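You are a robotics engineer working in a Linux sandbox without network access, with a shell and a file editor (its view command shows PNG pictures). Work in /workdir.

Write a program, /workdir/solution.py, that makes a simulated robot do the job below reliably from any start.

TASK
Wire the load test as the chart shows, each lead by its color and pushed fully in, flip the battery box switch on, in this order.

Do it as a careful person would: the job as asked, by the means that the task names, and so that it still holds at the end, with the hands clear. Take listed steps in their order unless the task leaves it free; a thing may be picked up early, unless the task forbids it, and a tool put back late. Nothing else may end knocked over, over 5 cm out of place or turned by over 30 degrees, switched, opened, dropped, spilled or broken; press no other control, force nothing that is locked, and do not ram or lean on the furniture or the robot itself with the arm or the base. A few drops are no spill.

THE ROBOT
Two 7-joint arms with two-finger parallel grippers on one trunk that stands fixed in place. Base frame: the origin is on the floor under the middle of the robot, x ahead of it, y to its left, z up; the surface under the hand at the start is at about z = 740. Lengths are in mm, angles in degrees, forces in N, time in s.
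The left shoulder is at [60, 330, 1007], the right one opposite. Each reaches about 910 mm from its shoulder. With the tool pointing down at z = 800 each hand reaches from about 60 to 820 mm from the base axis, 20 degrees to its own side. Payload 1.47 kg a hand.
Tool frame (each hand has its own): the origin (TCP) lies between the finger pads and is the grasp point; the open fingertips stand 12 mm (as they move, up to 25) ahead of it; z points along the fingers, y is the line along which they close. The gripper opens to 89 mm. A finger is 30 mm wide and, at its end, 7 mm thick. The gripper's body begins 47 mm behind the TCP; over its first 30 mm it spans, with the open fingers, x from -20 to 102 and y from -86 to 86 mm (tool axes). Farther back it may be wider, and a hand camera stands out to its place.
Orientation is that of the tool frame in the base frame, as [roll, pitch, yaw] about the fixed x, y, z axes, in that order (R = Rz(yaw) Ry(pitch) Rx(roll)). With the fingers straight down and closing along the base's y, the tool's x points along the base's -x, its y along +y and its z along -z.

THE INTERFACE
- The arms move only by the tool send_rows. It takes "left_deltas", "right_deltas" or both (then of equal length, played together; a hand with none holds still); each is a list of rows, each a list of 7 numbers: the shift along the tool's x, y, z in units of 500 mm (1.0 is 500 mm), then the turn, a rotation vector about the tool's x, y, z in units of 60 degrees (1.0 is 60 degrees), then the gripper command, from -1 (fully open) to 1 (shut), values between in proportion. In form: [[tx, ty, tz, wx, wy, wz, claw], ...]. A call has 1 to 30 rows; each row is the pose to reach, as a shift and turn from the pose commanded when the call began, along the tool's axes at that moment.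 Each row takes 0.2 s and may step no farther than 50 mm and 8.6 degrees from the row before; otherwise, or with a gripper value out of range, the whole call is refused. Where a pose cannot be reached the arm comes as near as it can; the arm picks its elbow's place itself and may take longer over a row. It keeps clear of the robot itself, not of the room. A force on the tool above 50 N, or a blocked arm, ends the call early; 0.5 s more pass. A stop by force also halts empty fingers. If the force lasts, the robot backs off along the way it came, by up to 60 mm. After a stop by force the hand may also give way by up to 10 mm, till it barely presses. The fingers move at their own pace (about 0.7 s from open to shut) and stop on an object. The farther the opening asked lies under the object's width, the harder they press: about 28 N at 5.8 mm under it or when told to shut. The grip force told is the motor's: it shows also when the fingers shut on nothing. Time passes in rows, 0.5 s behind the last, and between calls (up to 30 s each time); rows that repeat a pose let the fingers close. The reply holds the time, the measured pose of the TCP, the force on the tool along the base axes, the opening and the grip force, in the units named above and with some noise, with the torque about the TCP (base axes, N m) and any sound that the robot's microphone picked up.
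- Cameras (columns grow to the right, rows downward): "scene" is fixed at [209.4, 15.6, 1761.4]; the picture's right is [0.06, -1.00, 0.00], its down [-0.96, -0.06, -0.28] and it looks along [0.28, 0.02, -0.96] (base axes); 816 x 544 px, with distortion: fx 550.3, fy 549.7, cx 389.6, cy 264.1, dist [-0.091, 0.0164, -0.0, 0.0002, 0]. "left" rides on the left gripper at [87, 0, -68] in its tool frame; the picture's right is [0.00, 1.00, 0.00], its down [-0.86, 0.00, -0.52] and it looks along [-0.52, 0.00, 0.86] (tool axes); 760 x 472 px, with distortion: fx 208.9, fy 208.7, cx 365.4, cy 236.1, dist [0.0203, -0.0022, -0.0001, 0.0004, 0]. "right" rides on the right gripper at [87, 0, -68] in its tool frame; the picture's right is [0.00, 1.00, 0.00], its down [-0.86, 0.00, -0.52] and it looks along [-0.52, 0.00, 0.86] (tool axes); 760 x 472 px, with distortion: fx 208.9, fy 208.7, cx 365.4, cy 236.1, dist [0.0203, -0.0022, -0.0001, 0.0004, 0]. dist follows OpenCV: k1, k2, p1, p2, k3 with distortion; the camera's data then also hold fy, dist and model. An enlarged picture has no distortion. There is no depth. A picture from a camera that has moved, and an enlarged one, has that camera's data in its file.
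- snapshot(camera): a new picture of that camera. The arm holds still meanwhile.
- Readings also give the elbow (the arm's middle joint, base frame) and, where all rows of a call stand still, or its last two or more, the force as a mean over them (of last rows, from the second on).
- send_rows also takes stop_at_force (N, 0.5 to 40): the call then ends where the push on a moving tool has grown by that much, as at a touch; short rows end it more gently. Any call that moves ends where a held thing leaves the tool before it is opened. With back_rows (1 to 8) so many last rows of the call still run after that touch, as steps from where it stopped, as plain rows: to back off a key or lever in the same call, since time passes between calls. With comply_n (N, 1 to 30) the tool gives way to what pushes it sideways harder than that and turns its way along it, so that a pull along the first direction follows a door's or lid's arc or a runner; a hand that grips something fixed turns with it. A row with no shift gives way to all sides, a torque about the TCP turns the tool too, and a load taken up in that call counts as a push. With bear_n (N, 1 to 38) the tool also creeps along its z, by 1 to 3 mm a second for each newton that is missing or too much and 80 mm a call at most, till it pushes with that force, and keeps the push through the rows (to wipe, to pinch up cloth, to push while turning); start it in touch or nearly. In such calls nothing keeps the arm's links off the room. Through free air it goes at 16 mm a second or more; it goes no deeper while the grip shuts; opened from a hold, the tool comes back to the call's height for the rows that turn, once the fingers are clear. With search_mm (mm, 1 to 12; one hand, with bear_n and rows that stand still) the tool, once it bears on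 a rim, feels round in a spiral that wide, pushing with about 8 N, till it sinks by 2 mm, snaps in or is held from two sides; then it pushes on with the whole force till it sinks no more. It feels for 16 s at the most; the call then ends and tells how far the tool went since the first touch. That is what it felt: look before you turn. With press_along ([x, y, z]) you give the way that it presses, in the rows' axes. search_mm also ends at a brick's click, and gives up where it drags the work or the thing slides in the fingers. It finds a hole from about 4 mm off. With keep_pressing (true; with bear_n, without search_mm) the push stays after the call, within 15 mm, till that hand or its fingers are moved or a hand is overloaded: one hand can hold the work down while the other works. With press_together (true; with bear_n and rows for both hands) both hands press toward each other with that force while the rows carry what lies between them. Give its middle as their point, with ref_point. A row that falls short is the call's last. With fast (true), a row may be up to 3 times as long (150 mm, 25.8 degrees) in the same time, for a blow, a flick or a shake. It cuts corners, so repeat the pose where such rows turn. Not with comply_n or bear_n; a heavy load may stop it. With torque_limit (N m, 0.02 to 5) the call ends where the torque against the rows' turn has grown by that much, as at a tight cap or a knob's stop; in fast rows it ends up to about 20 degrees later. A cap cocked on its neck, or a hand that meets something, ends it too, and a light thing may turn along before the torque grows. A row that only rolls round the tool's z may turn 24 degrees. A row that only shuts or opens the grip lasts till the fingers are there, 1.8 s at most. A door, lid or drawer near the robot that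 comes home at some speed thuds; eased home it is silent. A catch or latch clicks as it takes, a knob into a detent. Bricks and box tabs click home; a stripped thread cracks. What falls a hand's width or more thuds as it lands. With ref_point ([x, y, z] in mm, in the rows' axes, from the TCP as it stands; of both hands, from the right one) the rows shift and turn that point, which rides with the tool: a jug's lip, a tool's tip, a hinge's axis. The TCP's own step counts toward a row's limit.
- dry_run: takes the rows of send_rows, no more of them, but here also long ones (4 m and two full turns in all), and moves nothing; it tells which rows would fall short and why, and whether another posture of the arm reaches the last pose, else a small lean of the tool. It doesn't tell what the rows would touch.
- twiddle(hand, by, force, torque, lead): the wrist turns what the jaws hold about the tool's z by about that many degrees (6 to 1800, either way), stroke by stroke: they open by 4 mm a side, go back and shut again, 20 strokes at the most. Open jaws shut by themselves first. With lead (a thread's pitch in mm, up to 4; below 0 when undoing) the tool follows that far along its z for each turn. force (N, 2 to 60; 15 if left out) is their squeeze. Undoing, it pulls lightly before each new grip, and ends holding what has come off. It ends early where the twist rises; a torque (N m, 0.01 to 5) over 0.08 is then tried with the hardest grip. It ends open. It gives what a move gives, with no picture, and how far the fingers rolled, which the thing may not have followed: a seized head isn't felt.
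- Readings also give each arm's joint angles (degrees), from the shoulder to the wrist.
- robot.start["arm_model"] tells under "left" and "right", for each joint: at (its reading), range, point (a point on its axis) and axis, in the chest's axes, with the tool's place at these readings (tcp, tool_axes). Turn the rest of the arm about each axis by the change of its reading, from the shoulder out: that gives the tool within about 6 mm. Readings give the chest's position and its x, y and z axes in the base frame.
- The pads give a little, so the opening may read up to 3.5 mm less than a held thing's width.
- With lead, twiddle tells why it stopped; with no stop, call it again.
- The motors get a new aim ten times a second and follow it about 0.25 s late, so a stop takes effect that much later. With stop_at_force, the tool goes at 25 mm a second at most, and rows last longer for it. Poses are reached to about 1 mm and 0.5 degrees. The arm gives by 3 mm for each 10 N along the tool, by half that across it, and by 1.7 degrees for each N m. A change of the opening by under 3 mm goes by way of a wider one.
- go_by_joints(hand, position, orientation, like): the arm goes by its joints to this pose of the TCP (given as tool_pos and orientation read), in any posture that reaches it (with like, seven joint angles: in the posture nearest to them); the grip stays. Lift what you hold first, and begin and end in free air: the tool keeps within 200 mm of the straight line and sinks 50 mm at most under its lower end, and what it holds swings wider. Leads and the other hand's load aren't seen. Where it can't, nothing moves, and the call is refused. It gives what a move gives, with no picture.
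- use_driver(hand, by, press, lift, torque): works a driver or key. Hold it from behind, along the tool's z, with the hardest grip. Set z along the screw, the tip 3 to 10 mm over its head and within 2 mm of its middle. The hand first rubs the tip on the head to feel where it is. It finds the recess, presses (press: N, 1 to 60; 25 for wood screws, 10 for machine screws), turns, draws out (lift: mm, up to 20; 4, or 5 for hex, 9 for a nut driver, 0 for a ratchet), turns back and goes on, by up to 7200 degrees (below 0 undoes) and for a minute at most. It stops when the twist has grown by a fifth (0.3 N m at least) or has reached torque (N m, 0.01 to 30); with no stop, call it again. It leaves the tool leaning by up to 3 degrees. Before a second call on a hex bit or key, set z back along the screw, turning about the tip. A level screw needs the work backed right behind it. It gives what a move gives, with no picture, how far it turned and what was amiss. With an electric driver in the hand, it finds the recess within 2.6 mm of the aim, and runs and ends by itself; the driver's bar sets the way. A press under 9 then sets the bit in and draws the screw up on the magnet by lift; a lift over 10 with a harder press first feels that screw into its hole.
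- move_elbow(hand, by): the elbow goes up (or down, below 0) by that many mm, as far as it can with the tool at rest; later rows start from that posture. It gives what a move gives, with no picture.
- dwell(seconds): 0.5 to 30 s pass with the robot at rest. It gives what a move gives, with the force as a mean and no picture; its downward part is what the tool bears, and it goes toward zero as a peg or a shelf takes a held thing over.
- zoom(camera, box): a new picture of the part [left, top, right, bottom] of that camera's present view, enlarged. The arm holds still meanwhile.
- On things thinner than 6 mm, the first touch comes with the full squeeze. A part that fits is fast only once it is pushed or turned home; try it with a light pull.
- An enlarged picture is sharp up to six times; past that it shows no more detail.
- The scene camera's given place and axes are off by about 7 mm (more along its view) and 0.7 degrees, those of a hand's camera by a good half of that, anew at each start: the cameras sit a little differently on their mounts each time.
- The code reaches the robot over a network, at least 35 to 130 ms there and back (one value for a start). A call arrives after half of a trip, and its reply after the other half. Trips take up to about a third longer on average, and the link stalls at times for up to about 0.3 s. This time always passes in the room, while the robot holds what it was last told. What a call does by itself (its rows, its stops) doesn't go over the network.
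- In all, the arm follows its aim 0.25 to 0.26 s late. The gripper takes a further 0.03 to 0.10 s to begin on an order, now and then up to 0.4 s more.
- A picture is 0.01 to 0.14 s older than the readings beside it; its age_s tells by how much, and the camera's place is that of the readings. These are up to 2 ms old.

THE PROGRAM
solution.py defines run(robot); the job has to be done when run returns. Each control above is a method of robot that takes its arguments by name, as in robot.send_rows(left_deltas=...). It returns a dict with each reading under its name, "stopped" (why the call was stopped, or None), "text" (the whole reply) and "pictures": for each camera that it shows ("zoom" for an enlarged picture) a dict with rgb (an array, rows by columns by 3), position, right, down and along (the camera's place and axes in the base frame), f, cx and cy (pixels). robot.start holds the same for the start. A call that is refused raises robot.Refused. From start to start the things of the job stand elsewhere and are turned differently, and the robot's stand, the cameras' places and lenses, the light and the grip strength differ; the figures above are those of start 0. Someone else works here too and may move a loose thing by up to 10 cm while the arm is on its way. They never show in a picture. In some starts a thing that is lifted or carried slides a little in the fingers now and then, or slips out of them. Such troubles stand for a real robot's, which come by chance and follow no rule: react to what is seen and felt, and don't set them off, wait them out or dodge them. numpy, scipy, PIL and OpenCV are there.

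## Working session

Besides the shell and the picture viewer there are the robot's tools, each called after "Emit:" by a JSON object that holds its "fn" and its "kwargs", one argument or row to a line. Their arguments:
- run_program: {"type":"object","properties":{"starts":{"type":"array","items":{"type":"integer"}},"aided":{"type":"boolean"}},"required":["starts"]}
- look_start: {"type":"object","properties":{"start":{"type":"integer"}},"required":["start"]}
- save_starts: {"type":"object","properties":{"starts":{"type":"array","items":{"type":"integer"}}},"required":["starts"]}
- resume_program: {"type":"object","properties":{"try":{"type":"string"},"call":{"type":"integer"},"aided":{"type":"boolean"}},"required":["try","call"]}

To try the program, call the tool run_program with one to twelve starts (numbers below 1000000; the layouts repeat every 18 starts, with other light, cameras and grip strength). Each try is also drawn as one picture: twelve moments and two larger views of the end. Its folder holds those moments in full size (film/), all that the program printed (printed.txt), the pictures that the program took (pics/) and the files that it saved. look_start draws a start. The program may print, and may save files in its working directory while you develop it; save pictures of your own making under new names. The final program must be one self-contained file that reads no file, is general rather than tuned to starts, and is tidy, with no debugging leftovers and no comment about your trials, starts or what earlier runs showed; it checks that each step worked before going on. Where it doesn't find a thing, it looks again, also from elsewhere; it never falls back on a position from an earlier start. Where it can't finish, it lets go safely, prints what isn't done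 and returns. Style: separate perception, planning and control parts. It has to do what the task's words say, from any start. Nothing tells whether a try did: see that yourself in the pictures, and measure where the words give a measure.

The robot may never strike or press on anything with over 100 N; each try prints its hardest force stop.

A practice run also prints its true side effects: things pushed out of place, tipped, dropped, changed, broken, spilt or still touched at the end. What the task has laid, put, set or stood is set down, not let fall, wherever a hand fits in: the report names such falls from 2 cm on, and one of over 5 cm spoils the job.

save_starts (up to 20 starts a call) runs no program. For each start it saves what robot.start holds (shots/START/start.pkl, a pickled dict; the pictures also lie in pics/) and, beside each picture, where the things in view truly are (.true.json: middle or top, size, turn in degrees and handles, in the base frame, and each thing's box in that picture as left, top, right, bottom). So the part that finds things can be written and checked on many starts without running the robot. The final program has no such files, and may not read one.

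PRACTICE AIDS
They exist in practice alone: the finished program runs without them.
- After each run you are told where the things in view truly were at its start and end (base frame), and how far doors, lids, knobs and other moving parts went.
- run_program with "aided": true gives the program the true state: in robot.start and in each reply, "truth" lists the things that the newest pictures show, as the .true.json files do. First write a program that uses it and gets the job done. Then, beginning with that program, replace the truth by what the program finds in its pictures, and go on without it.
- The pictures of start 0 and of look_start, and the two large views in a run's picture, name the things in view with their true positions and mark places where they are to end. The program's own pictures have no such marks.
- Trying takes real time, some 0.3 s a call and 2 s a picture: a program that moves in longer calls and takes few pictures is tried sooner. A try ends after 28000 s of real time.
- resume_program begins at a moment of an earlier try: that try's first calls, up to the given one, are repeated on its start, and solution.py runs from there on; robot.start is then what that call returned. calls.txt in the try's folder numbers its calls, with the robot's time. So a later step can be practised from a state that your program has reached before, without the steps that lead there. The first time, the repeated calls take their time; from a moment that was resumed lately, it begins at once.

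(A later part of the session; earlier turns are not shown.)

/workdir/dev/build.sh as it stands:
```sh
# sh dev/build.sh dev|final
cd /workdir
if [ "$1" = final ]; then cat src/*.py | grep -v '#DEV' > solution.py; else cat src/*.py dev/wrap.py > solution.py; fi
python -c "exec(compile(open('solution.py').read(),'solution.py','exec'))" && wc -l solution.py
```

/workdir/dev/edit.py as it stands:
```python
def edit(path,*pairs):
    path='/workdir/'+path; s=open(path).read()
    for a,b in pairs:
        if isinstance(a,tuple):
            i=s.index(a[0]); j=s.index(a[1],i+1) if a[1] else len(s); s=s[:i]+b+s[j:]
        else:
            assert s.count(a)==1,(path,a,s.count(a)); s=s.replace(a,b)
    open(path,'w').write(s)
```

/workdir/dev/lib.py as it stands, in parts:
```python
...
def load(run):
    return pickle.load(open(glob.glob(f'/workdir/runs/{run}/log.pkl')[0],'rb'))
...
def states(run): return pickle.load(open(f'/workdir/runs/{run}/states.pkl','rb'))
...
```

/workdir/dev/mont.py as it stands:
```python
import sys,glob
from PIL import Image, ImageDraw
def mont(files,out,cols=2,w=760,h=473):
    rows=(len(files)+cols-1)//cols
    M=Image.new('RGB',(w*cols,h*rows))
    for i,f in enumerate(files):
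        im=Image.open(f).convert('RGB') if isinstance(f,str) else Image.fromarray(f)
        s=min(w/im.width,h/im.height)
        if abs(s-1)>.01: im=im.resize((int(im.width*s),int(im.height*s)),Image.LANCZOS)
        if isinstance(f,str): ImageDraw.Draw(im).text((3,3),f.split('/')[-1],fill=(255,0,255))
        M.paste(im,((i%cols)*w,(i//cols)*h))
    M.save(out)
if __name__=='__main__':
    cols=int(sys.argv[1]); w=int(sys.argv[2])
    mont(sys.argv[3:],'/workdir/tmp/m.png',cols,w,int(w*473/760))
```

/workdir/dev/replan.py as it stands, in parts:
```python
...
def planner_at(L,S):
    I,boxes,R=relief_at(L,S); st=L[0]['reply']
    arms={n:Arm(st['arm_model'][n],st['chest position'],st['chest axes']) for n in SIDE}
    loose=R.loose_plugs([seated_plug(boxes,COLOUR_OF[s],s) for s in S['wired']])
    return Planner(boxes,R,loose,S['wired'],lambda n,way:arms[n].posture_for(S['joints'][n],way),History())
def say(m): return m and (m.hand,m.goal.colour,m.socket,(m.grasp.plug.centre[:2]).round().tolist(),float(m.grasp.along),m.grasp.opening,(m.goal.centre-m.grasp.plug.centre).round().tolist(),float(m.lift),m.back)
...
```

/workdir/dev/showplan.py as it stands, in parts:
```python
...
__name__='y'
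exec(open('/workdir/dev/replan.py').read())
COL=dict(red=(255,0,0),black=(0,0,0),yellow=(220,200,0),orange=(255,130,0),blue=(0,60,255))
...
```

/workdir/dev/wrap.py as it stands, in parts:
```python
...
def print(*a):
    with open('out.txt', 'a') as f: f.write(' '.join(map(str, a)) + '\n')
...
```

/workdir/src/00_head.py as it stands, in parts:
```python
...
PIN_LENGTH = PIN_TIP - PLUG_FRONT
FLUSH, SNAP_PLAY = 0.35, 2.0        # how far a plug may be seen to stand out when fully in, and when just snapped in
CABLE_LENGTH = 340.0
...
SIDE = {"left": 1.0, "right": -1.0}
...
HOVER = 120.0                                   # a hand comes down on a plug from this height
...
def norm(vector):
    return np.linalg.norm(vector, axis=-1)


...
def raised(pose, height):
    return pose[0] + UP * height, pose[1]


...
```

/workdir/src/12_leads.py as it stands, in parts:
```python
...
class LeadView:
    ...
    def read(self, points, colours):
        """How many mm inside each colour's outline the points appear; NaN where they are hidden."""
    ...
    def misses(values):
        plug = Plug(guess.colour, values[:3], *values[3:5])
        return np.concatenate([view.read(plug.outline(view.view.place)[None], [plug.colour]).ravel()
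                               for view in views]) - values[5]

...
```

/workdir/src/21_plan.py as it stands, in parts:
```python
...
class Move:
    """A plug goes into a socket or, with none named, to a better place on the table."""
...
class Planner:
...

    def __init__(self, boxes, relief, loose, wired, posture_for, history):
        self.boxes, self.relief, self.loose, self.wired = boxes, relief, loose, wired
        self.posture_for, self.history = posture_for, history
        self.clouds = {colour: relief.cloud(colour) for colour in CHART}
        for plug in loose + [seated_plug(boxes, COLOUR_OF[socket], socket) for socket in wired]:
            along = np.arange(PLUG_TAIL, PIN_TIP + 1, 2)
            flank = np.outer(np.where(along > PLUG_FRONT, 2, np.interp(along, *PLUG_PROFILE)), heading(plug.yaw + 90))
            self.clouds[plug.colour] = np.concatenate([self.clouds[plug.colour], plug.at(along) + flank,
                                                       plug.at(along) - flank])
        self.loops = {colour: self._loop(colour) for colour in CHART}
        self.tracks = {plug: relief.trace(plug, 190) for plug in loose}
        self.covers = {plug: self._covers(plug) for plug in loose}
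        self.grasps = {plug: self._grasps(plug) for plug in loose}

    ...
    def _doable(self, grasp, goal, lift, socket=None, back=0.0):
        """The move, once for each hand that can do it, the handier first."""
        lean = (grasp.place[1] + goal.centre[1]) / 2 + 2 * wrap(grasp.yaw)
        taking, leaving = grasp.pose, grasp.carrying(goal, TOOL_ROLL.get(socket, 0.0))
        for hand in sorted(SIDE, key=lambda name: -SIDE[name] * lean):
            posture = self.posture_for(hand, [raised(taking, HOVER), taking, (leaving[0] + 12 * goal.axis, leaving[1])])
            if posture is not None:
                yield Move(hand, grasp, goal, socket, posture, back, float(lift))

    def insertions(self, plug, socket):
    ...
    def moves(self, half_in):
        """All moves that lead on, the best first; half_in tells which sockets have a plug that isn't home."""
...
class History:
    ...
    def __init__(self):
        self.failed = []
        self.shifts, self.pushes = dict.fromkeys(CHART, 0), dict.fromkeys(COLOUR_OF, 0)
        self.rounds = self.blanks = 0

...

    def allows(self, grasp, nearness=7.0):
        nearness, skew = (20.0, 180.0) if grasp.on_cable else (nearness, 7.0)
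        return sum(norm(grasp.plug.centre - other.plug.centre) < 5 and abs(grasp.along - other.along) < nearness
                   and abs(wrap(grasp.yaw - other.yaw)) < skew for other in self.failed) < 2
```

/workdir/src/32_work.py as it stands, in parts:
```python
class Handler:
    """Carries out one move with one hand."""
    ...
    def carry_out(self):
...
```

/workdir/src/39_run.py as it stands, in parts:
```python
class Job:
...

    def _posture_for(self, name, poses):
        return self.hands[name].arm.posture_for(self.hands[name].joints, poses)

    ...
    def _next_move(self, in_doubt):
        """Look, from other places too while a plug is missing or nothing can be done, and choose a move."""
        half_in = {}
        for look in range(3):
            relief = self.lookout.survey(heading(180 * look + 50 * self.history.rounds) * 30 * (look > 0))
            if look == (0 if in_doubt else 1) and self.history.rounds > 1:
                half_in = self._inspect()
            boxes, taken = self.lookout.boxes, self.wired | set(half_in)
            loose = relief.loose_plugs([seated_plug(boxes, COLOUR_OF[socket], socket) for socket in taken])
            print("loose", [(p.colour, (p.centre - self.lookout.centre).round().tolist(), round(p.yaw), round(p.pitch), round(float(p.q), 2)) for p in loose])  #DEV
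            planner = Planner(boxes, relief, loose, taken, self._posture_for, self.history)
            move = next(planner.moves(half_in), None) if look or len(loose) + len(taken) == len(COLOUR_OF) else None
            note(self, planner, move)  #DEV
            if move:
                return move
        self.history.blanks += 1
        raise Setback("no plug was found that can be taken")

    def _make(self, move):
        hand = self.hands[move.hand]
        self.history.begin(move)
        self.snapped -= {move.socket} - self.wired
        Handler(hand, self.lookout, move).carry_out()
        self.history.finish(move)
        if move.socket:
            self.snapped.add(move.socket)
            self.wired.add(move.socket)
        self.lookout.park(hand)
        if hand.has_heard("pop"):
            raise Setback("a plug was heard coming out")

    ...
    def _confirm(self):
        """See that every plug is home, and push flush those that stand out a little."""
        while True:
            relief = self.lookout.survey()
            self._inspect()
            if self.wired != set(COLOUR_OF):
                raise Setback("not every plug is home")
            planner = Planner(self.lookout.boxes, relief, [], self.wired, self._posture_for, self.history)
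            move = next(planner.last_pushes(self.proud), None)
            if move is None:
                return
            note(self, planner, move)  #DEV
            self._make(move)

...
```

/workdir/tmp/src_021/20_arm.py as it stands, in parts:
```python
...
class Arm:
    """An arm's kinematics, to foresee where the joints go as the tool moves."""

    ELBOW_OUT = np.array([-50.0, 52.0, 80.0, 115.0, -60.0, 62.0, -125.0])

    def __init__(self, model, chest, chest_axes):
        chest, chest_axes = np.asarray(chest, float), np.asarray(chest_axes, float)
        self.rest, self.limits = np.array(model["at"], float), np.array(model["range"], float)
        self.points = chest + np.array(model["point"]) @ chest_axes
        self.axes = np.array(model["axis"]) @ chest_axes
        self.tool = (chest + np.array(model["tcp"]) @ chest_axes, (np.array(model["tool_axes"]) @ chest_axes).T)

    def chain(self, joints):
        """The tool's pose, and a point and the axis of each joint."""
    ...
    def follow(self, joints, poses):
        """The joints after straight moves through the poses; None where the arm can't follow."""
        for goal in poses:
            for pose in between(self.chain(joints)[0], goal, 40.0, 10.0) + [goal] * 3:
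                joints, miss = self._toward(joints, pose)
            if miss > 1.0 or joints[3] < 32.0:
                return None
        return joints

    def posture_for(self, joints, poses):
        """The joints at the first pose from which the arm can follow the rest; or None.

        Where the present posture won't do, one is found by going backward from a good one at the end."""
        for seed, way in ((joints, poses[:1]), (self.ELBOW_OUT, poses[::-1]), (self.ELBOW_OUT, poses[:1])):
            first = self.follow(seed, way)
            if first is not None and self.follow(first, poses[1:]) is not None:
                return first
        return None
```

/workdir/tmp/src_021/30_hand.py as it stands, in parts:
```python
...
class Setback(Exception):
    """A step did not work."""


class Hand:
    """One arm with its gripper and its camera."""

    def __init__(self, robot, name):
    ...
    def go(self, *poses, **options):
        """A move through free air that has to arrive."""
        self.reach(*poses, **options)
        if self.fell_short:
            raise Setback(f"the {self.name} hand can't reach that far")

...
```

```bash
cd /workdir && cat dev/wrap.py; sed -n 40,80p dev/lib.py; cat dev/resume.py; ls dev
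```

```text
# ---- development recorder (not part of the final program)
import pickle as _pickle, time as _time
_run = run
class _Recorder:
    def __init__(s, robot):
        s._r = robot; s.start = robot.start; s.Refused = robot.Refused; s.log = [dict(call='start', kw={}, reply=s._slim(robot.start))]
    def _slim(s, r):
        d = {k: v for k, v in r.items() if k != 'pictures'}
        d['pictures'] = {c: {k: (cv2.imencode('.png', np.asarray(v), [cv2.IMWRITE_PNG_COMPRESSION, 1])[1] if k == 'rgb' else v) for k, v in p.items()} for c, p in r.get('pictures', {}).items()}
        return d
    def __getattr__(s, name):
        f = getattr(s._r, name)
        def call(**kw):
            r = f(**kw); s.log.append(dict(call=name, kw=kw, reply=s._slim(r))); return r
        return call
def print(*a):
    with open('out.txt', 'a') as f: f.write(' '.join(map(str, a)) + '\n')
def truth(c=''):
    T = next((e['reply']['truth'] for e in REC.log[::-1] if e['reply'].get('truth')), [])
    return [(t['name'].split()[0], t['centre'], t['yaw'] - 90, t['tilt']) for t in T if 'plug' in t['name'] and t['name'].startswith(c)]
_COL=dict(red=(255,0,0),black=(0,0,0),yellow=(220,200,0),orange=(255,130,0),blue=(0,60,255))
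_STATES=[]
def note(job, planner, move):
    R=planner.relief; im=np.full(R.points.shape,255,np.uint8); im[R.room<=0]=200
    for c in ['black','red','yellow','orange','blue']: im[(R.girth[c]>0.2)&(R.room>2)]=_COL[c]
    px=lambda p:tuple(int(round(v)) for v in ((np.asarray(p)[:2]-R.low[:2])/R.CELL)[::-1])
    for b in planner.boxes.values():
        for s,(lab,_) in zip(b.sockets,SOCKETS[b.name]): cv2.circle(im,px(s),3,_COL[COLOUR_OF[b.name,lab]],-1 if (b.name,lab) in job.wired else 1)
    for p in planner.loose: cv2.line(im,px(p.at(11.)),px(p.at(27.)),(0,170,0) if planner.firm_grasps(p) else (255,0,255),2)
    if move:
        g=move.grasp; cv2.polylines(im,[np.int32([px(g.place+heading(g.yaw)*a*15+heading(g.yaw+90)*b*(g.opening/2+7)) for a,b in((1,1),(1,-1),(-1,-1),(-1,1))])],True,(0,200,200),1)
        cv2.line(im,px(g.plug.centre),px(move.goal.centre),(0,200,200),1)
    im=im[::-1,::-1].copy(); cv2.putText(im,f"{len(_STATES)} {move.hand[0] if move else ''}",(3,20),0,0.7,(0,0,0),2)
    cv2.imwrite(f'map{len(_STATES):02d}.png',im[...,::-1])
    print('==',len(_STATES),'call',len(REC.log),'t',max(h.reading['t'] for h in job.hands.values()),planner.orders()[:1],move and (move.hand,move.goal.colour,move.socket,float(move.grasp.along),move.grasp.opening,(move.goal.centre-move.grasp.plug.centre).round(),float(move.lift),move.back),[(p.colour,list(d)) for p,d in planner.covers.items() if d])
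    _STATES.append(dict(call=len(REC.log),wired=set(job.wired),boxes={n:(b.middle,b.yaw) for n,b in planner.boxes.items()},mounts={n:h.mount for n,h in job.hands.items()},joints={n:h.joints for n,h in job.hands.items()},centre=job.lookout.centre))
    _pickle.dump(_STATES,open('states.pkl','wb'))
def run(robot):
    global REC
    np.set_printoptions(precision=2, suppress=True, linewidth=200)
    REC = _Recorder(robot); t = _time.time(); c = _time.process_time()
    try: _run(REC)
    except Exception:
        import traceback; print(traceback.format_exc()); raise RuntimeError('see out.txt') from None
    finally:
        _pickle.dump(REC.log, open('log.pkl', 'wb')); print('real', round(_time.time() - t), 'cpu', round(_time.process_time() - c))
def maps(run,ks=None,cols=3):
    F=sorted(glob.glob(f'/workdir/runs/{run}/map*.png')); F=[F[k] for k in ks] if ks else F
    mont([cv2.imread(f)[...,::-1].copy() for f in F],'/workdir/tmp/m.png',cols,594,280)
def rows(L,a,b):
    for i in range(a,b):
        e=L[i]; r=e['reply']; k=e['kw']; h='left' if 'left_deltas' in k else 'right' if 'right_deltas' in k else None
        if h: print(i,h[0],r['t'],r[h+'_tool_pos'],r[h+'_orientation'],'F',r[h+'_wrist_force'],'T',r[h+'_ft_torque'],r[h+'_finger_gap'],'c' if 'comply_n' in k else '',[n[:70] for n in notes(r)] or '')
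        else: print(i,e['call'])
def lineup(L,S): return [i for i in pics(L) if i>=S['call']][2]
def seg(v):
    im=np.full(v.view.rgb.shape,255,np.uint8); im[v.open<.5]=190
    for c in CHART: im[v.inside[c]>0]=COL[c]
    return im
def leadview(L,S,i):
    h=L[i]['kw']['camera']
    return LeadView(View(picture(L[i]),S['mounts'][h]),[Box(n,*b).bulk for n,b in S['boxes'].items()]+fingers(*pose(L,i,h)))
# builds solution.py to resume a run just before the survey of a state: resume.py run state
exec(open('/workdir/dev/lib.py').read())
run,k=sys.argv[1],int(sys.argv[2]); S=states(run)[k]; L=load(run)
src=''.join(open(f).read() for f in sorted(glob.glob('/workdir/src/*.py')))+open('/workdir/dev/wrap.py').read()
src+=f'''
_S=_pickle.loads({pickle.dumps(dict(boxes={n:(b[0].tolist(),float(b[1])) for n,b in S['boxes'].items()},mounts={n:m.tolist() for n,m in S['mounts'].items()},centre=S['centre'].tolist(),wired=S['wired']))!r})
def _find(self):
    self.boxes={{n:Box(n,np.array(b[0]),b[1]) for n,b in _S['boxes'].items()}}; self.homes=dict(self.boxes); self.centre=np.array(_S['centre'])
    for (n,h),own in zip(self.hands.items(),(list(SOCKETS)[:2],list(SOCKETS)[2:])):
        h.mount=np.array(_S['mounts'][n])
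        for b in own: self.prints[b]=print_on_front(self._sight(h,self.boxes[b],0,8,290)[0],self.boxes[b])[0]
        self.park(h)
Lookout.find_boxes=_find
_init=Job.__init__
def _new(self,robot): robot.start['pictures']={{n:robot.snapshot(camera=n)['pictures'][n] for n in SIDE}}; _init(self,robot); self.wired=set(_S['wired']); self.snapped=set(self.wired); self.history.rounds=2
Job.__init__=_new
'''
open('/workdir/solution.py','w').write(src); print('resume at call',S['call']-1)
base.py
build.sh
check.py
e1.py
e2.py
e3.py
e4.py
e5.py
e6.py
edit.py
evalp.py
geo.py
ins.py
lib.py
mm.py
mont.py
push.py
replan.py
resume.py
resume_end.py
s.sh
seat.py
short.py
showplan.py
sum.py
wrap.py
```

```bash
cd /workdir && cat dev/replan.py; cp -r src tmp/src_028; cat > tmp/e.py <<'E'
exec(open('/workdir/dev/edit.py').read())
edit('src/20_arm.py',
("""    ELBOW_OUT = np.array([-50.0, 52.0, 80.0, 115.0, -60.0, 62.0, -125.0])
""","""    ELBOW_OUT = np.array([-50.0, 52.0, 80.0, 115.0, -60.0, 62.0, -125.0])
    STRETCHED, CRAMPED = 32.0, 165.0        # bends of the elbow; a cramped arm may meet the trunk
"""),
("joints[3] < 32.0","joints[3] < self.STRETCHED"),
('''    def posture_for(self, joints, poses):
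        """The joints at the first pose from which the arm can follow the rest; or None.
''','''    def postures_for(self, joints, poses):
        """The joints at each of the poses, such that the arm can go straight from one to the next; or None.
'''),
("""            first = self.follow(seed, way)
            if first is not None and self.follow(first, poses[1:]) is not None:
                return first
""","""            postures = [self.follow(seed, way)]
            while postures[-1] is not None and len(postures) < len(poses):
                postures.append(self.follow(postures[-1], [poses[len(postures)]]))
            if postures[-1] is not None:
                return np.array(postures)
"""))
edit('src/21_plan.py',
("wired, posture_for, history):","wired, postures_for, history):"),
("self.posture_for, self.history = posture_for, history","self.postures_for, self.history = postures_for, history"),
('''        """The move, once for each hand that can do it, the handier first."""
''','''        """The move, once for each hand that can do it, the handier first.

        No hand lays a plug where it would be cramped in taking it again."""
'''),
("""        for hand in sorted(SIDE, key=lambda name: -SIDE[name] * lean):
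            posture = self.posture_for(hand, [raised(taking, HOVER), taking, (leaving[0] + 12 * goal.axis, leaving[1])])
            if posture is not None:
                yield Move(hand, grasp, goal, socket, posture, back, float(lift))
""","""        poses, doubtful = [raised(taking, HOVER), taking, (leaving[0] + 12 * goal.axis, leaving[1]), leaving], []
        for hand in sorted(SIDE, key=lambda name: (self.history.misses(name, grasp), -SIDE[name] * lean)):
            postures = self.postures_for(hand, poses)
            if postures is None or (socket is None and postures[-1, 3] > Arm.CRAMPED):
                continue
            move = Move(hand, grasp, goal, socket, postures[0], back, float(lift))
            if postures[:, 3].max() > Arm.CRAMPED or self.history.misses(hand, grasp):
                doubtful.append(move)
            else:
                yield move
        yield from doubtful
"""),
("        self.failed = []\n","        self.failed, self.out_of_reach = [], []\n"),
("""    def allows(self, grasp, nearness=7.0):
""",'''    def misses(self, hand, grasp):
        """How often a hand has fallen short with a hold about here."""
        return sum(move.hand == hand and norm(move.grasp.place - grasp.place) < 30 for move in self.out_of_reach)

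    def allows(self, grasp, nearness=7.0):
'''))
edit('src/30_hand.py',
('''    """A step did not work."""
''','''    """A step did not work."""


class OutOfReach(Setback):
    """An arm could not follow a move."""
'''),
("""raise Setback(f"the {self.name} hand can't""","""raise OutOfReach(f"the {self.name} hand can't"""))
edit('src/39_run.py',
("""    def _posture_for(self, name, poses):
        return self.hands[name].arm.posture_for(""","""    def _postures_for(self, name, poses):
        return self.hands[name].arm.postures_for("""),
("taken, self._posture_for,","taken, self._postures_for,"),
("self.wired, self._posture_for,","self.wired, self._postures_for,"),
("""        Handler(hand, self.lookout, move).carry_out()
""","""        try:
            Handler(hand, self.lookout, move).carry_out()
        except OutOfReach:
            self.history.out_of_reach.append(move)
            raise
"""))
E
python tmp/e.py; grep -n "posture_for" src/*.py; nproc
```

```text
# the planner's choice at the states of a run: replan.py run states
__name__,_main='x',__name__=='__main__'
exec(open('/workdir/dev/evalp.py').read())
def planner_at(L,S):
    I,boxes,R=relief_at(L,S); st=L[0]['reply']
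    arms={n:Arm(st['arm_model'][n],st['chest position'],st['chest axes']) for n in SIDE}
    loose=R.loose_plugs([seated_plug(boxes,COLOUR_OF[s],s) for s in S['wired']])
    return Planner(boxes,R,loose,S['wired'],lambda n,way:arms[n].posture_for(S['joints'][n],way),History())
def say(m): return m and (m.hand,m.goal.colour,m.socket,(m.grasp.plug.centre[:2]).round().tolist(),float(m.grasp.along),m.grasp.opening,(m.goal.centre-m.grasp.plug.centre).round().tolist(),float(m.lift),m.back)
if _main:
    run=sys.argv[1]; L=load(run); SS=states(run)
    for k in map(int,sys.argv[2].split(',')):
        t=time.time(); P=planner_at(L,SS[k]); t1=time.time()
        print(k,[(p.colour[:3],{c[:3]:int(i) for c,i in d.items()}) for p,d in P.covers.items() if d],[len(t) for t in P.tracks.values()],P.orders()[:1],say(next(P.moves({}),None)),f'{t1-t:.1f}+{time.time()-t1:.1f}')
2
```

```bash
cd /workdir && cat > tmp/e.py <<'E'
exec(open('/workdir/dev/edit.py').read())
edit('src/21_plan.py',
("""        poses, doubtful = [raised(taking, HOVER), taking, (leaving[0] + 12 * goal.axis, leaving[1]), leaving], []
""","""        poses = [raised(taking, HOVER), taking, (leaving[0] + 12 * goal.axis, leaving[1]) if socket else leaving]
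        doubtful = []
"""))
E
python tmp/e.py; sed -i 's/\.posture_for/.postures_for/' dev/replan.py; cat > tmp/cmp.py <<'E'
import sys
__name__='y'
exec(open('/workdir/dev/replan.py').read())
for run in sys.argv[1:]:
    L=load(run); SS=states(run)
    for k,S in enumerate(SS[:17]):
        try: P=planner_at(L,S)
        except Exception as e: print(run,k,'skip',repr(e)[:50]); continue
        Arm.CRAMPED=999.; a=say(next(P.moves({}),None)); Arm.CRAMPED=165.; t=time.time(); m=next(P.moves({}),None); b=say(m)
        if a!=b: print(run,k,'\n   old',a,'\n   new',b,m and m.posture.round(),round(time.time()-t,1),flush=True)
E
(python tmp/cmp.py 028_start698821 021_start424735 021_start876837 > tmp/c1.txt 2>&1 & python tmp/cmp.py 028_start75138 021_start939840 019_start115 > tmp/c2.txt 2>&1; wait); cat tmp/c1.txt tmp/c2.txt
```

```text
028_start698821 2 
   old ('right', 'orange', None, [421.0, -158.0], -8.0, 18.0, [-112.0, -24.0, 0.0], 18.0, 0.0) 
   new ('left', 'orange', None, [421.0, -158.0], -8.0, 18.0, [-112.0, -24.0, 0.0], 18.0, 0.0) [ 11.  44.  62.  92. -50.  69. -87.] 0.1
028_start698821 7 
   old ('left', 'yellow', None, [382.0, 262.0], -8.0, 18.0, [-89.0, 16.0, 0.0], 18.0, 0.0) 
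   new ('right', 'yellow', None, [382.0, 262.0], -8.0, 18.0, [-89.0, 16.0, 0.0], 18.0, 0.0) [-101.  -45.  158.   69.    9.   66. -112.] 0.1
028_start698821 8 
   old ('left', 'red', None, [314.0, 147.0], -43.0, 11.0, [-36.0, 8.0, 0.0], 8.0, 0.0) 
   new ('right', 'red', None, [314.0, 147.0], -43.0, 11.0, [-36.0, 8.0, 0.0], 8.0, 0.0) [ -82.  -14.  144.  117.   10.   52. -163.] 0.1
028_start698821 12 
   old ('left', 'yellow', ('ammeter', 'OUT'), [315.0, 271.0], -8.0, 18.0, [186.0, -141.0, 36.0], 42.0, 0.0) 
   new ('right', 'yellow', ('ammeter', 'OUT'), [315.0, 271.0], -8.0, 18.0, [186.0, -141.0, 36.0], 42.0, 0.0) [-100.  -40.  166.   75.    1.   65.  -97.] 0.0
028_start698821 13 
   old ('right', 'orange', ('converter', 'OUT+'), [321.0, -166.0], -14.0, 18.0, [172.0, 131.0, 36.0], 60.0, 3.8306113226586382) 
   new ('left', 'orange', ('converter', 'OUT+'), [321.0, -166.0], -14.0, 18.0, [172.0, 131.0, 36.0], 60.0, 3.8306113226586382) [ -98.  -20.  163.  106.   -2.   53. -101.] 0.0
028_start698821 16 
   old ('left', 'yellow', ('ammeter', 'OUT'), [315.0, 271.0], -8.0, 18.0, [186.0, -141.0, 36.0], 42.0, 0.0) 
   new ('right', 'yellow', ('ammeter', 'OUT'), [315.0, 271.0], -8.0, 18.0, [186.0, -141.0, 36.0], 42.0, 0.0) [-99. -40. 164.  75.   2.  65. -98.] 0.0
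021_start424735 8 
   old ('right', 'orange', None, [424.0, -158.0], -8.0, 18.0, [-114.0, -24.0, 0.0], 18.0, 0.0) 
   new ('left', 'orange', None, [424.0, -158.0], -8.0, 18.0, [-114.0, -24.0, 0.0], 18.0, 0.0) [-100.  -30.  151.   95.    8.   55. -121.] 0.1
021_start424735 11 
   old ('right', 'orange', ('converter', 'OUT+'), [314.0, -179.0], -8.0, 18.0, [169.0, 148.0, 36.0], 42.0, 0.0) 
   new ('left', 'orange', ('converter', 'OUT+'), [314.0, -179.0], -8.0, 18.0, [169.0, 148.0, 36.0], 42.0, 0.0) [ -97.  -22.  162.  104.   -1.   53. -107.] 0.0
021_start876837 6 
   old ('right', 'blue', None, [354.0, -103.0], -8.0, 18.0, [-68.0, -104.0, 0.0], 18.0, 0.0) 
   new ('left', 'blue', None, [354.0, -103.0], -8.0, 18.0, [-68.0, -104.0, 0.0], 18.0, 0.0) [ -93.  -11.  150.  120.    0.   44. -138.] 0.1
021_start876837 16 
   old ('right', 'blue', ('load', '-'), [286.0, -222.0], -8.0, 18.0, [181.0, -14.0, 36.0], 42.0, 0.0) 
   new ('left', 'blue', ('load', '-'), [286.0, -222.0], -8.0, 18.0, [181.0, -14.0, 36.0], 42.0, 0.0) [   9.   51.   75.  100.  -53.   64. -173.] 0.0
028_start75138 1 
   old ('left', 'black', None, [474.0, 126.0], -43.0, 11.0, [-98.0, 144.0, 0.0], 10.0, 0.0) 
   new ('right', 'black', None, [474.0, 126.0], -43.0, 11.0, [-98.0, 144.0, 0.0], 10.0, 0.0) [ -94.  -37.  135.   91.   28.   64. -129.] 0.1
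028_start75138 13 
   old ('left', 'yellow', None, [395.0, 143.0], -83.0, 11.0, [-51.0, 24.0, -3.0], 8.0, 0.0) 
   new ('right', 'yellow', None, [395.0, 143.0], -83.0, 11.0, [-51.0, 24.0, -3.0], 8.0, 0.0) [-105.  -18.  165.  106.    6.   56. -101.] 0.1
028_start75138 14 
   old ('left', 'yellow', None, [392.0, 146.0], -23.0, 18.0, [-47.0, 40.0, -3.0], 18.0, 0.0) 
   new ('right', 'yellow', None, [392.0, 146.0], -23.0, 18.0, [-47.0, 40.0, -3.0], 18.0, 0.0) [-103.  -22.  160.  105.   -0.   51. -115.] 0.1
028_start75138 15 
   old ('left', 'yellow', None, [300.0, 169.0], 16.0, 14.5, [29.0, -24.0, 0.0], 18.0, 0.0) 
   new ('right', 'yellow', None, [300.0, 169.0], 16.0, 14.5, [29.0, -24.0, 0.0], 18.0, 0.0) [-107.  -21.  172.  104.   -6.   55.  -87.] 0.1
028_start75138 16 
   old ('left', 'yellow', ('ammeter', 'OUT'), [328.0, 143.0], -8.0, 18.0, [222.0, -65.0, 36.0], 52.0, 0.0) 
   new ('right', 'yellow', ('ammeter', 'OUT'), [328.0, 143.0], -8.0, 18.0, [222.0, -65.0, 36.0], 52.0, 0.0) [-106.  -19.  169.  107.   -5.   54.  -87.] 0.0
021_start939840 0 
   old ('right', 'orange', None, [446.0, -204.0], -8.0, 18.0, [-103.0, -24.0, 0.0], 18.0, 0.0) 
   new ('left', 'orange', None, [446.0, -204.0], -8.0, 18.0, [-103.0, -24.0, 0.0], 18.0, 0.0) [ 23.  52.  56.  74. -51.  76. -87.] 0.2
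021_start939840 3 
   old ('right', 'orange', ('converter', 'OUT+'), [348.0, -223.0], -8.0, 18.0, [203.0, 145.0, 36.0], 42.0, 0.0) 
   new ('left', 'orange', ('converter', 'OUT+'), [348.0, -223.0], -8.0, 18.0, [203.0, 145.0, 36.0], 42.0, 0.0) [-102.  -33.  165.   87.    0.   59. -104.] 0.0
021_start939840 5 
   old ('left', 'black', None, [473.0, 126.0], -43.0, 11.0, [-113.0, 136.0, 0.0], 10.0, 0.0) 
   new ('right', 'black', None, [473.0, 126.0], -43.0, 11.0, [-113.0, 136.0, 0.0], 10.0, 0.0) [-107.  -31.  154.   92.   15.   61. -121.] 0.1
021_start939840 11 
   old ('left', 'yellow', None, [383.0, 119.0], -67.0, 11.0, [-45.0, 78.0, 0.0], 8.0, 0.0) 
   new ('right', 'yellow', None, [383.0, 119.0], -67.0, 11.0, [-45.0, 78.0, 0.0], 8.0, 0.0) [-107.  -18.  167.  107.    5.   56.  -96.] 0.4
021_start939840 13 
   old ('left', 'yellow', None, [393.0, 131.0], -59.0, 11.0, [-69.0, 58.0, 0.0], 8.0, 0.0) 
   new ('right', 'yellow', None, [393.0, 131.0], -59.0, 11.0, [-69.0, 58.0, 0.0], 8.0, 0.0) [  1.  38.  70. 106. -40.  65. -92.] 0.5
019_start115 1 
   old ('left', 'red', None, [416.0, 83.0], -8.0, 18.0, [-129.0, 56.0, 0.0], 18.0, 0.0) 
   new ('right', 'red', None, [416.0, 83.0], -8.0, 18.0, [-129.0, 56.0, 0.0], 18.0, 0.0) [-102.  -19.  153.  109.    1.   52. -104.] 0.1
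019_start115 6 
   old ('right', 'orange', None, [423.0, -159.0], -8.0, 18.0, [-112.0, -24.0, 0.0], 18.0, 0.0) 
   new ('left', 'orange', None, [423.0, -159.0], -8.0, 18.0, [-112.0, -24.0, 0.0], 18.0, 0.0) [ -98.  -31.  150.   94.   10.   55. -122.] 0.1
019_start115 11 
   old ('right', 'orange', ('converter', 'OUT+'), [314.0, -182.0], -8.0, 18.0, [170.0, 149.0, 36.0], 60.0, 0.0) 
   new ('left', 'orange', ('converter', 'OUT+'), [314.0, -182.0], -8.0, 18.0, [170.0, 149.0, 36.0], 60.0, 0.0) [ -97.  -23.  163.  103.   -1.   53. -105.] 0.0
```

```bash
cd /workdir && sed -i 's/^FLUSH, SNAP_PLAY = 0.35, 2.0        #/FLUSH, SNAP_PLAY = 0.5, 2.0         #/' src/00_head.py && grep -n "^FLUSH" src/00_head.py && sh dev/build.sh dev && python -c "
import random
random.seed(29)
for l in (7,3,6,3,6,15,7,3,6): print(l, random.randrange(100,55000)*18+l)"
```

```text
49:FLUSH, SNAP_PLAY = 0.5, 2.0         # how far a plug may be seen to stand out when fully in, and when just snapped in
1862 solution.py
7 648385
3 91587
6 409758
3 707853
6 716352
15 342249
7 104119
3 603813
6 407382
```

Emit:
{"fn": "run_program", "kwargs": {
  "starts": [698821,648385,91587,409758,707853,716352,342249,104119]
}}

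```text
start 698821: the program ran to its end; ended at 1193 s after 676 calls; force stops 0; side effects: none; picture: runs/029_start698821/film.png
truly, at the start (base frame, mm): black banana lead middle [299.0, 212.0, 742.0]; black rig plug middle [410.0, 185.0, 745.0], turned 63.0 degrees; black rig plug middle [386.0, 139.0, 745.0], turned 63.0 degrees; red banana lead middle [325.0, 93.0, 742.0]; red rig plug middle [438.0, 78.0, 745.0], turned 69.0 degrees; red rig plug middle [419.0, 29.0, 745.0], turned 69.0 degrees; yellow banana lead middle [276.0, 304.0, 742.0]; yellow rig plug middle [390.0, 313.0, 745.0], turned 81.0 degrees; yellow rig plug middle [382.0, 262.0, 745.0], turned 81.0 degrees; orange banana lead middle [316.0, -200.0, 742.0]; orange rig plug middle [422.0, -158.0, 745.0], turned 98.0 degrees; orange rig plug middle [430.0, -209.0, 745.0], turned 98.0 degrees; blue banana lead middle [291.0, -102.0, 742.0]; blue rig plug middle [385.0, -36.0, 745.0], turned 112.0 degrees; blue rig plug middle [404.0, -84.0, 745.0], turned 112.0 degrees; battery box switch middle [499.0, 280.0, 827.0], turned to -12.0 degrees (shut -12.0, open 12.0)
truly, at the end (base frame, mm): black banana lead middle [376.0, 145.0, 760.0]; black rig plug middle [466.0, 254.0, 782.0], turned 98.0 degrees; black rig plug middle [477.0, 49.0, 782.0], turned 93.0 degrees; red banana lead middle [392.0, 229.0, 769.0]; red rig plug middle [500.0, 168.0, 782.0], turned 90.0 degrees; red rig plug middle [461.0, 294.0, 782.0], turned 98.0 degrees; yellow banana lead middle [399.0, 66.0, 769.0]; yellow rig plug middle [479.0, 9.0, 782.0], turned 93.0 degrees; yellow rig plug middle [500.0, 128.0, 782.0], turned 90.0 degrees; orange banana lead middle [379.0, -90.0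, 763.0]; orange rig plug middle [481.0, -31.0, 782.0], turned 93.0 degrees; orange rig plug middle [490.0, -146.0, 782.0], turned 81.0 degrees; blue banana lead middle [379.0, -109.0, 763.0]; blue rig plug middle [484.0, -71.0, 782.0], turned 93.0 degrees; blue rig plug middle [483.0, -185.0, 782.0], turned 80.0 degrees; battery box switch middle [499.0, 279.0, 827.0], turned to 12.0 degrees (shut -12.0, open 12.0)
truly, parts that move: battery box switch turns from -12 (shut) to 12 (open) degrees: -12 at the start, -12 to 12 on the way, 12 at the end

start 648385: the program ran to its end; ended at 1031 s after 597 calls; force stops 0; side effects: none; picture: runs/029_start648385/film.png
truly, at the start (base frame, mm): black banana lead middle [299.0, 212.0, 742.0]; black rig plug middle [410.0, 185.0, 745.0], turned 63.0 degrees; black rig plug middle [386.0, 139.0, 745.0], turned 63.0 degrees; red banana lead middle [325.0, 93.0, 742.0]; red rig plug middle [438.0, 78.0, 745.0], turned 69.0 degrees; red rig plug middle [419.0, 29.0, 745.0], turned 69.0 degrees; yellow banana lead middle [276.0, 304.0, 742.0]; yellow rig plug middle [390.0, 313.0, 745.0], turned 81.0 degrees; yellow rig plug middle [382.0, 262.0, 745.0], turned 81.0 degrees; orange banana lead middle [316.0, -200.0, 742.0]; orange rig plug middle [422.0, -158.0, 745.0], turned 98.0 degrees; orange rig plug middle [430.0, -209.0, 745.0], turned 98.0 degrees; blue banana lead middle [291.0, -102.0, 742.0]; blue rig plug middle [385.0, -36.0, 745.0], turned 112.0 degrees; blue rig plug middle [404.0, -84.0, 745.0], turned 112.0 degrees; battery box switch middle [499.0, 280.0, 827.0], turned to -12.0 degrees (shut -12.0, open 12.0)
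truly, at the end (base frame, mm): black banana lead middle [376.0, 144.0, 760.0]; black rig plug middle [466.0, 254.0, 782.0], turned 98.0 degrees; black rig plug middle [477.0, 49.0, 782.0], turned 93.0 degrees; red banana lead middle [380.0, 203.0, 763.0]; red rig plug middle [461.0, 294.0, 782.0], turned 98.0 degrees; red rig plug middle [501.0, 169.0, 782.0], turned 90.0 degrees; yellow banana lead middle [398.0, 68.0, 768.0]; yellow rig plug middle [479.0, 9.0, 782.0], turned 93.0 degrees; yellow rig plug middle [500.0, 130.0, 782.0], turned 89.0 degrees; orange banana lead middle [378.0, -87.0, 762.0]; orange rig plug middle [481.0, -31.0, 782.0], turned 93.0 degrees; orange rig plug middle [489.0, -146.0, 782.0], turned 81.0 degrees; blue banana lead middle [376.0, -126.0, 762.0]; blue rig plug middle [484.0, -71.0, 782.0], turned 93.0 degrees; blue rig plug middle [483.0, -186.0, 782.0], turned 81.0 degrees; battery box switch middle [499.0, 279.0, 827.0], turned to 12.0 degrees (shut -12.0, open 12.0)
truly, parts that move: battery box switch turns from -12 (shut) to 12 (open) degrees: -12 at the start, -12 to 12 on the way, 12 at the end

start 91587: the program ran to its end; ended at 958 s after 546 calls; force stops 0; side effects: none; picture: runs/029_start91587/film.png
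truly, at the start (base frame, mm): black banana lead middle [300.0, 117.0, 742.0]; black rig plug middle [411.0, 141.0, 745.0], turned 89.0 degrees; black rig plug middle [410.0, 89.0, 745.0], turned 89.0 degrees; red banana lead middle [332.0, -26.0, 746.0]; red rig plug middle [436.0, 16.0, 745.0], turned 100.0 degrees; red rig plug middle [445.0, -35.0, 745.0], turned 99.0 degrees; yellow banana lead middle [299.0, 200.0, 742.0]; yellow rig plug middle [381.0, 279.0, 745.0], turned 121.0 degrees; yellow rig plug middle [408.0, 234.0, 745.0], turned 121.0 degrees; orange banana lead middle [266.0, -132.0, 742.0]; orange rig plug middle [375.0, -165.0, 745.0], turned 60.0 degrees; orange rig plug middle [349.0, -210.0, 745.0], turned 60.0 degrees; blue banana lead middle [260.0, -38.0, 742.0]; blue rig plug middle [373.0, -54.0, 745.0], turned 69.0 degrees; blue rig plug middle [354.0, -102.0, 745.0], turned 69.0 degrees; battery box switch middle [508.0, 234.0, 827.0], turned to -12.0 degrees (shut -12.0, open 12.0)
truly, at the end (base frame, mm): black banana lead middle [392.0, 94.0, 762.0]; black rig plug middle [477.0, 207.0, 782.0], turned 102.0 degrees; black rig plug middle [501.0, 2.0, 782.0], turned 91.0 degrees; red banana lead middle [362.0, 177.0, 765.0]; red rig plug middle [469.0, 246.0, 782.0], turned 102.0 degrees; red rig plug middle [467.0, 122.0, 782.0], turned 91.0 degrees; yellow banana lead middle [393.0, 7.0, 762.0]; yellow rig plug middle [501.0, -38.0, 782.0], turned 90.0 degrees; yellow rig plug middle [468.0, 82.0, 782.0], turned 91.0 degrees; orange banana lead middle [379.0, -128.0, 762.0]; orange rig plug middle [501.0, -78.0, 782.0], turned 91.0 degrees; orange rig plug middle [466.0, -199.0, 782.0], turned 92.0 degrees; blue banana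 lead middle [380.0, -166.0, 762.0]; blue rig plug middle [502.0, -118.0, 782.0], turned 91.0 degrees; blue rig plug middle [467.0, -238.0, 782.0], turned 91.0 degrees; battery box switch middle [508.0, 233.0, 827.0], turned to 12.0 degrees (shut -12.0, open 12.0)
truly, parts that move: battery box switch turns from -12 (shut) to 12 (open) degrees: -12 at the start, -12 to 12 on the way, 12 at the end

start 409758: the program ran to its end; ended at 1092 s after 608 calls; force stops 0; side effects: none; picture: runs/029_start409758/film.png
truly, at the start (base frame, mm): black banana lead middle [360.0, 134.0, 742.0]; black rig plug middle [473.0, 126.0, 745.0], turned 78.0 degrees; black rig plug middle [460.0, 81.0, 745.0], turned 75.0 degrees; red banana lead middle [347.0, 8.0, 742.0]; red rig plug middle [460.0, 26.0, 745.0], turned 86.0 degrees; red rig plug middle [456.0, -26.0, 745.0], turned 86.0 degrees; yellow banana lead middle [358.0, 181.0, 744.0]; yellow rig plug middle [441.0, 257.0, 745.0], turned 122.0 degrees; yellow rig plug middle [467.0, 215.0, 745.0], turned 119.0 degrees; orange banana lead middle [343.0, -252.0, 742.0]; orange rig plug middle [446.0, -203.0, 745.0], turned 102.0 degrees; orange rig plug middle [457.0, -254.0, 745.0], turned 102.0 degrees; blue banana lead middle [329.0, -114.0, 742.0]; blue rig plug middle [442.0, -105.0, 745.0], turned 81.0 degrees; blue rig plug middle [435.0, -157.0, 745.0], turned 81.0 degrees; battery box switch middle [549.0, 228.0, 827.0], turned to -12.0 degrees (shut -12.0, open 12.0)
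truly, at the end (base frame, mm): black banana lead middle [438.0, 100.0, 759.0]; black rig plug middle [512.0, 209.0, 782.0], turned 88.0 degrees; black rig plug middle [551.0, 3.0, 782.0], turned 89.0 degrees; red banana lead middle [448.0, 188.0, 772.0]; red rig plug middle [551.0, 117.0, 782.0], turned 91.0 degrees; red rig plug middle [513.0, 249.0, 782.0], turned 88.0 degrees; yellow banana lead middle [457.0, 16.0, 764.0]; yellow rig plug middle [551.0, -37.0, 782.0], turned 89.0 degrees; yellow rig plug middle [552.0, 77.0, 782.0], turned 91.0 degrees; orange banana lead middle [440.0, -140.0, 762.0]; orange rig plug middle [550.0, -77.0, 782.0], turned 89.0 degrees; orange rig plug middle [541.0, -204.0, 782.0], turned 95.0 degrees; blue banana lead middle [441.0, -180.0, 762.0]; blue rig plug middle [549.0, -117.0, 782.0], turned 89.0 degrees; blue rig plug middle [545.0, -244.0, 782.0], turned 96.0 degrees; battery box switch middle [549.0, 227.0, 827.0], turned to 12.0 degrees (shut -12.0, open 12.0)
truly, parts that move: battery box switch turns from -12 (shut) to 12 (open) degrees: -12 at the start, -12 to 12 on the way, 12 at the end

start 707853: the program ran to its end; ended at 985 s after 556 calls; force stops 0; side effects: none; picture: runs/029_start707853/film.png
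truly, at the start (base frame, mm): black banana lead middle [300.0, 117.0, 742.0]; black rig plug middle [411.0, 141.0, 745.0], turned 89.0 degrees; black rig plug middle [410.0, 89.0, 745.0], turned 89.0 degrees; red banana lead middle [332.0, -26.0, 746.0]; red rig plug middle [436.0, 16.0, 745.0], turned 100.0 degrees; red rig plug middle [445.0, -35.0, 745.0], turned 99.0 degrees; yellow banana lead middle [299.0, 200.0, 742.0]; yellow rig plug middle [381.0, 279.0, 745.0], turned 121.0 degrees; yellow rig plug middle [408.0, 234.0, 745.0], turned 121.0 degrees; orange banana lead middle [266.0, -132.0, 742.0]; orange rig plug middle [375.0, -165.0, 745.0], turned 60.0 degrees; orange rig plug middle [349.0, -210.0, 745.0], turned 60.0 degrees; blue banana lead middle [260.0, -38.0, 742.0]; blue rig plug middle [373.0, -54.0, 745.0], turned 69.0 degrees; blue rig plug middle [354.0, -102.0, 745.0], turned 69.0 degrees; battery box switch middle [508.0, 234.0, 827.0], turned to -12.0 degrees (shut -12.0, open 12.0)
truly, at the end (base frame, mm): black banana lead middle [393.0, 95.0, 762.0]; black rig plug middle [477.0, 207.0, 782.0], turned 102.0 degrees; black rig plug middle [502.0, 2.0, 782.0], turned 90.0 degrees; red banana lead middle [362.0, 177.0, 765.0]; red rig plug middle [469.0, 246.0, 782.0], turned 102.0 degrees; red rig plug middle [467.0, 122.0, 782.0], turned 91.0 degrees; yellow banana lead middle [394.0, 7.0, 763.0]; yellow rig plug middle [502.0, -38.0, 782.0], turned 90.0 degrees; yellow rig plug middle [468.0, 82.0, 782.0], turned 91.0 degrees; orange banana lead middle [379.0, -127.0, 762.0]; orange rig plug middle [502.0, -78.0, 782.0], turned 90.0 degrees; orange rig plug middle [466.0, -196.0, 782.0], turned 91.0 degrees; blue banana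 lead middle [379.0, -163.0, 764.0]; blue rig plug middle [502.0, -118.0, 782.0], turned 90.0 degrees; blue rig plug middle [466.0, -236.0, 782.0], turned 91.0 degrees; battery box switch middle [508.0, 233.0, 827.0], turned to 12.0 degrees (shut -12.0, open 12.0)
truly, parts that move: battery box switch turns from -12 (shut) to 12 (open) degrees: -12 at the start, -12 to 12 on the way, 12 at the end

start 716352: the program ran to its end; ended at 995 s after 543 calls; force stops 0; side effects: none; picture: runs/029_start716352/film.png
truly, at the start (base frame, mm): black banana lead middle [360.0, 134.0, 742.0]; black rig plug middle [473.0, 127.0, 745.0], turned 78.0 degrees; black rig plug middle [460.0, 81.0, 745.0], turned 75.0 degrees; red banana lead middle [347.0, 8.0, 742.0]; red rig plug middle [460.0, 26.0, 745.0], turned 86.0 degrees; red rig plug middle [456.0, -26.0, 745.0], turned 86.0 degrees; yellow banana lead middle [358.0, 182.0, 744.0]; yellow rig plug middle [441.0, 257.0, 745.0], turned 122.0 degrees; yellow rig plug middle [467.0, 215.0, 745.0], turned 119.0 degrees; orange banana lead middle [343.0, -252.0, 742.0]; orange rig plug middle [446.0, -203.0, 745.0], turned 102.0 degrees; orange rig plug middle [457.0, -254.0, 745.0], turned 102.0 degrees; blue banana lead middle [329.0, -114.0, 742.0]; blue rig plug middle [443.0, -105.0, 745.0], turned 81.0 degrees; blue rig plug middle [435.0, -156.0, 745.0], turned 81.0 degrees; battery box switch middle [548.0, 228.0, 827.0], turned to -12.0 degrees (shut -12.0, open 12.0)
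truly, at the end (base frame, mm): black banana lead middle [458.0, 102.0, 764.0]; black rig plug middle [551.0, 3.0, 782.0], turned 89.0 degrees; black rig plug middle [512.0, 208.0, 782.0], turned 89.0 degrees; red banana lead middle [447.0, 197.0, 771.0]; red rig plug middle [551.0, 117.0, 782.0], turned 91.0 degrees; red rig plug middle [513.0, 248.0, 782.0], turned 89.0 degrees; yellow banana lead middle [458.0, 15.0, 763.0]; yellow rig plug middle [551.0, -37.0, 782.0], turned 89.0 degrees; yellow rig plug middle [551.0, 77.0, 782.0], turned 91.0 degrees; orange banana lead middle [440.0, -140.0, 763.0]; orange rig plug middle [550.0, -77.0, 782.0], turned 89.0 degrees; orange rig plug middle [541.0, -204.0, 782.0], turned 96.0 degrees; blue banana lead middle [441.0, -179.0, 762.0]; blue rig plug middle [549.0, -117.0, 782.0], turned 89.0 degrees; blue rig plug middle [545.0, -243.0, 782.0], turned 95.0 degrees; battery box switch middle [549.0, 227.0, 827.0], turned to 12.0 degrees (shut -12.0, open 12.0)
truly, parts that move: battery box switch turns from -12 (shut) to 12 (open) degrees: -12 at the start, -12 to 12 on the way, 12 at the end

start 342249: the program ran to its end; ended at 1011 s after 575 calls; force stops 0; side effects: none; picture: runs/029_start342249/film.png
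truly, at the start (base frame, mm): black banana lead middle [328.0, 10.0, 742.0]; black rig plug middle [429.0, 61.0, 745.0], turned 104.0 degrees; black rig plug middle [442.0, 11.0, 745.0], turned 104.0 degrees; red banana lead middle [342.0, -86.0, 742.0]; red rig plug middle [444.0, -33.0, 745.0], turned 104.0 degrees; red rig plug middle [456.0, -84.0, 745.0], turned 104.0 degrees; yellow banana lead middle [382.0, 202.0, 742.0]; yellow rig plug middle [495.0, 217.0, 745.0], turned 84.0 degrees; yellow rig plug middle [490.0, 166.0, 745.0], turned 84.0 degrees; orange banana lead middle [323.0, -234.0, 742.0]; orange rig plug middle [429.0, -275.0, 745.0], turned 56.0 degrees; orange rig plug middle [400.0, -318.0, 745.0], turned 56.0 degrees; blue banana lead middle [374.0, -159.0, 742.0]; blue rig plug middle [486.0, -137.0, 745.0], turned 88.0 degrees; blue rig plug middle [484.0, -189.0, 745.0], turned 88.0 degrees; battery box switch middle [570.0, 139.0, 827.0], turned to -12.0 degrees (shut -12.0, open 12.0)
truly, at the end (base frame, mm): black banana lead middle [448.0, 4.0, 762.0]; black rig plug middle [536.0, 115.0, 782.0], turned 96.0 degrees; black rig plug middle [552.0, -97.0, 782.0], turned 89.0 degrees; red banana lead middle [435.0, 94.0, 764.0]; red rig plug middle [511.0, 20.0, 782.0], turned 96.0 degrees; red rig plug middle [532.0, 155.0, 782.0], turned 96.0 degrees; yellow banana lead middle [441.0, -95.0, 763.0]; yellow rig plug middle [551.0, -137.0, 782.0], turned 90.0 degrees; yellow rig plug middle [515.0, -20.0, 782.0], turned 96.0 degrees; orange banana lead middle [444.0, -236.0, 764.0]; orange rig plug middle [551.0, -177.0, 782.0], turned 89.0 degrees; orange rig plug middle [550.0, -298.0, 782.0], turned 90.0 degrees; blue banana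 lead middle [444.0, -271.0, 762.0]; blue rig plug middle [550.0, -217.0, 782.0], turned 89.0 degrees; blue rig plug middle [550.0, -338.0, 782.0], turned 90.0 degrees; battery box switch middle [570.0, 138.0, 827.0], turned to 12.0 degrees (shut -12.0, open 12.0)
truly, parts that move: battery box switch turns from -12 (shut) to 12 (open) degrees: -12 at the start, -12 to 12 on the way, 12 at the end

start 104119: the program ran to its end; ended at 879 s after 515 calls; force stops 0; side effects: none; picture: runs/029_start104119/film.png
truly, at the start (base frame, mm): black banana lead middle [299.0, 212.0, 742.0]; black rig plug middle [410.0, 185.0, 745.0], turned 63.0 degrees; black rig plug middle [386.0, 139.0, 745.0], turned 63.0 degrees; red banana lead middle [325.0, 93.0, 742.0]; red rig plug middle [438.0, 78.0, 745.0], turned 69.0 degrees; red rig plug middle [419.0, 29.0, 745.0], turned 69.0 degrees; yellow banana lead middle [276.0, 304.0, 742.0]; yellow rig plug middle [390.0, 313.0, 745.0], turned 81.0 degrees; yellow rig plug middle [382.0, 262.0, 745.0], turned 81.0 degrees; orange banana lead middle [316.0, -200.0, 742.0]; orange rig plug middle [422.0, -158.0, 745.0], turned 98.0 degrees; orange rig plug middle [430.0, -209.0, 745.0], turned 98.0 degrees; blue banana lead middle [291.0, -102.0, 742.0]; blue rig plug middle [385.0, -36.0, 745.0], turned 112.0 degrees; blue rig plug middle [404.0, -84.0, 745.0], turned 112.0 degrees; battery box switch middle [499.0, 280.0, 827.0], turned to -12.0 degrees (shut -12.0, open 12.0)
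truly, at the end (base frame, mm): black banana lead middle [375.0, 145.0, 760.0]; black rig plug middle [466.0, 254.0, 782.0], turned 98.0 degrees; black rig plug middle [477.0, 49.0, 782.0], turned 93.0 degrees; red banana lead middle [376.0, 221.0, 763.0]; red rig plug middle [461.0, 294.0, 782.0], turned 98.0 degrees; red rig plug middle [500.0, 168.0, 782.0], turned 90.0 degrees; yellow banana lead middle [397.0, 68.0, 768.0]; yellow rig plug middle [479.0, 9.0, 782.0], turned 93.0 degrees; yellow rig plug middle [500.0, 128.0, 782.0], turned 90.0 degrees; orange banana lead middle [378.0, -86.0, 763.0]; orange rig plug middle [482.0, -31.0, 782.0], turned 93.0 degrees; orange rig plug middle [489.0, -146.0, 782.0], turned 81.0 degrees; blue banana lead middle [376.0, -123.0, 762.0]; blue rig plug middle [484.0, -71.0, 782.0], turned 93.0 degrees; blue rig plug middle [483.0, -186.0, 782.0], turned 81.0 degrees; battery box switch middle [499.0, 279.0, 827.0], turned to 12.0 degrees (shut -12.0, open 12.0)
truly, parts that move: battery box switch turns from -12 (shut) to 12 (open) degrees: -12 at the start, -12 to 12 on the way, 12 at the end
```

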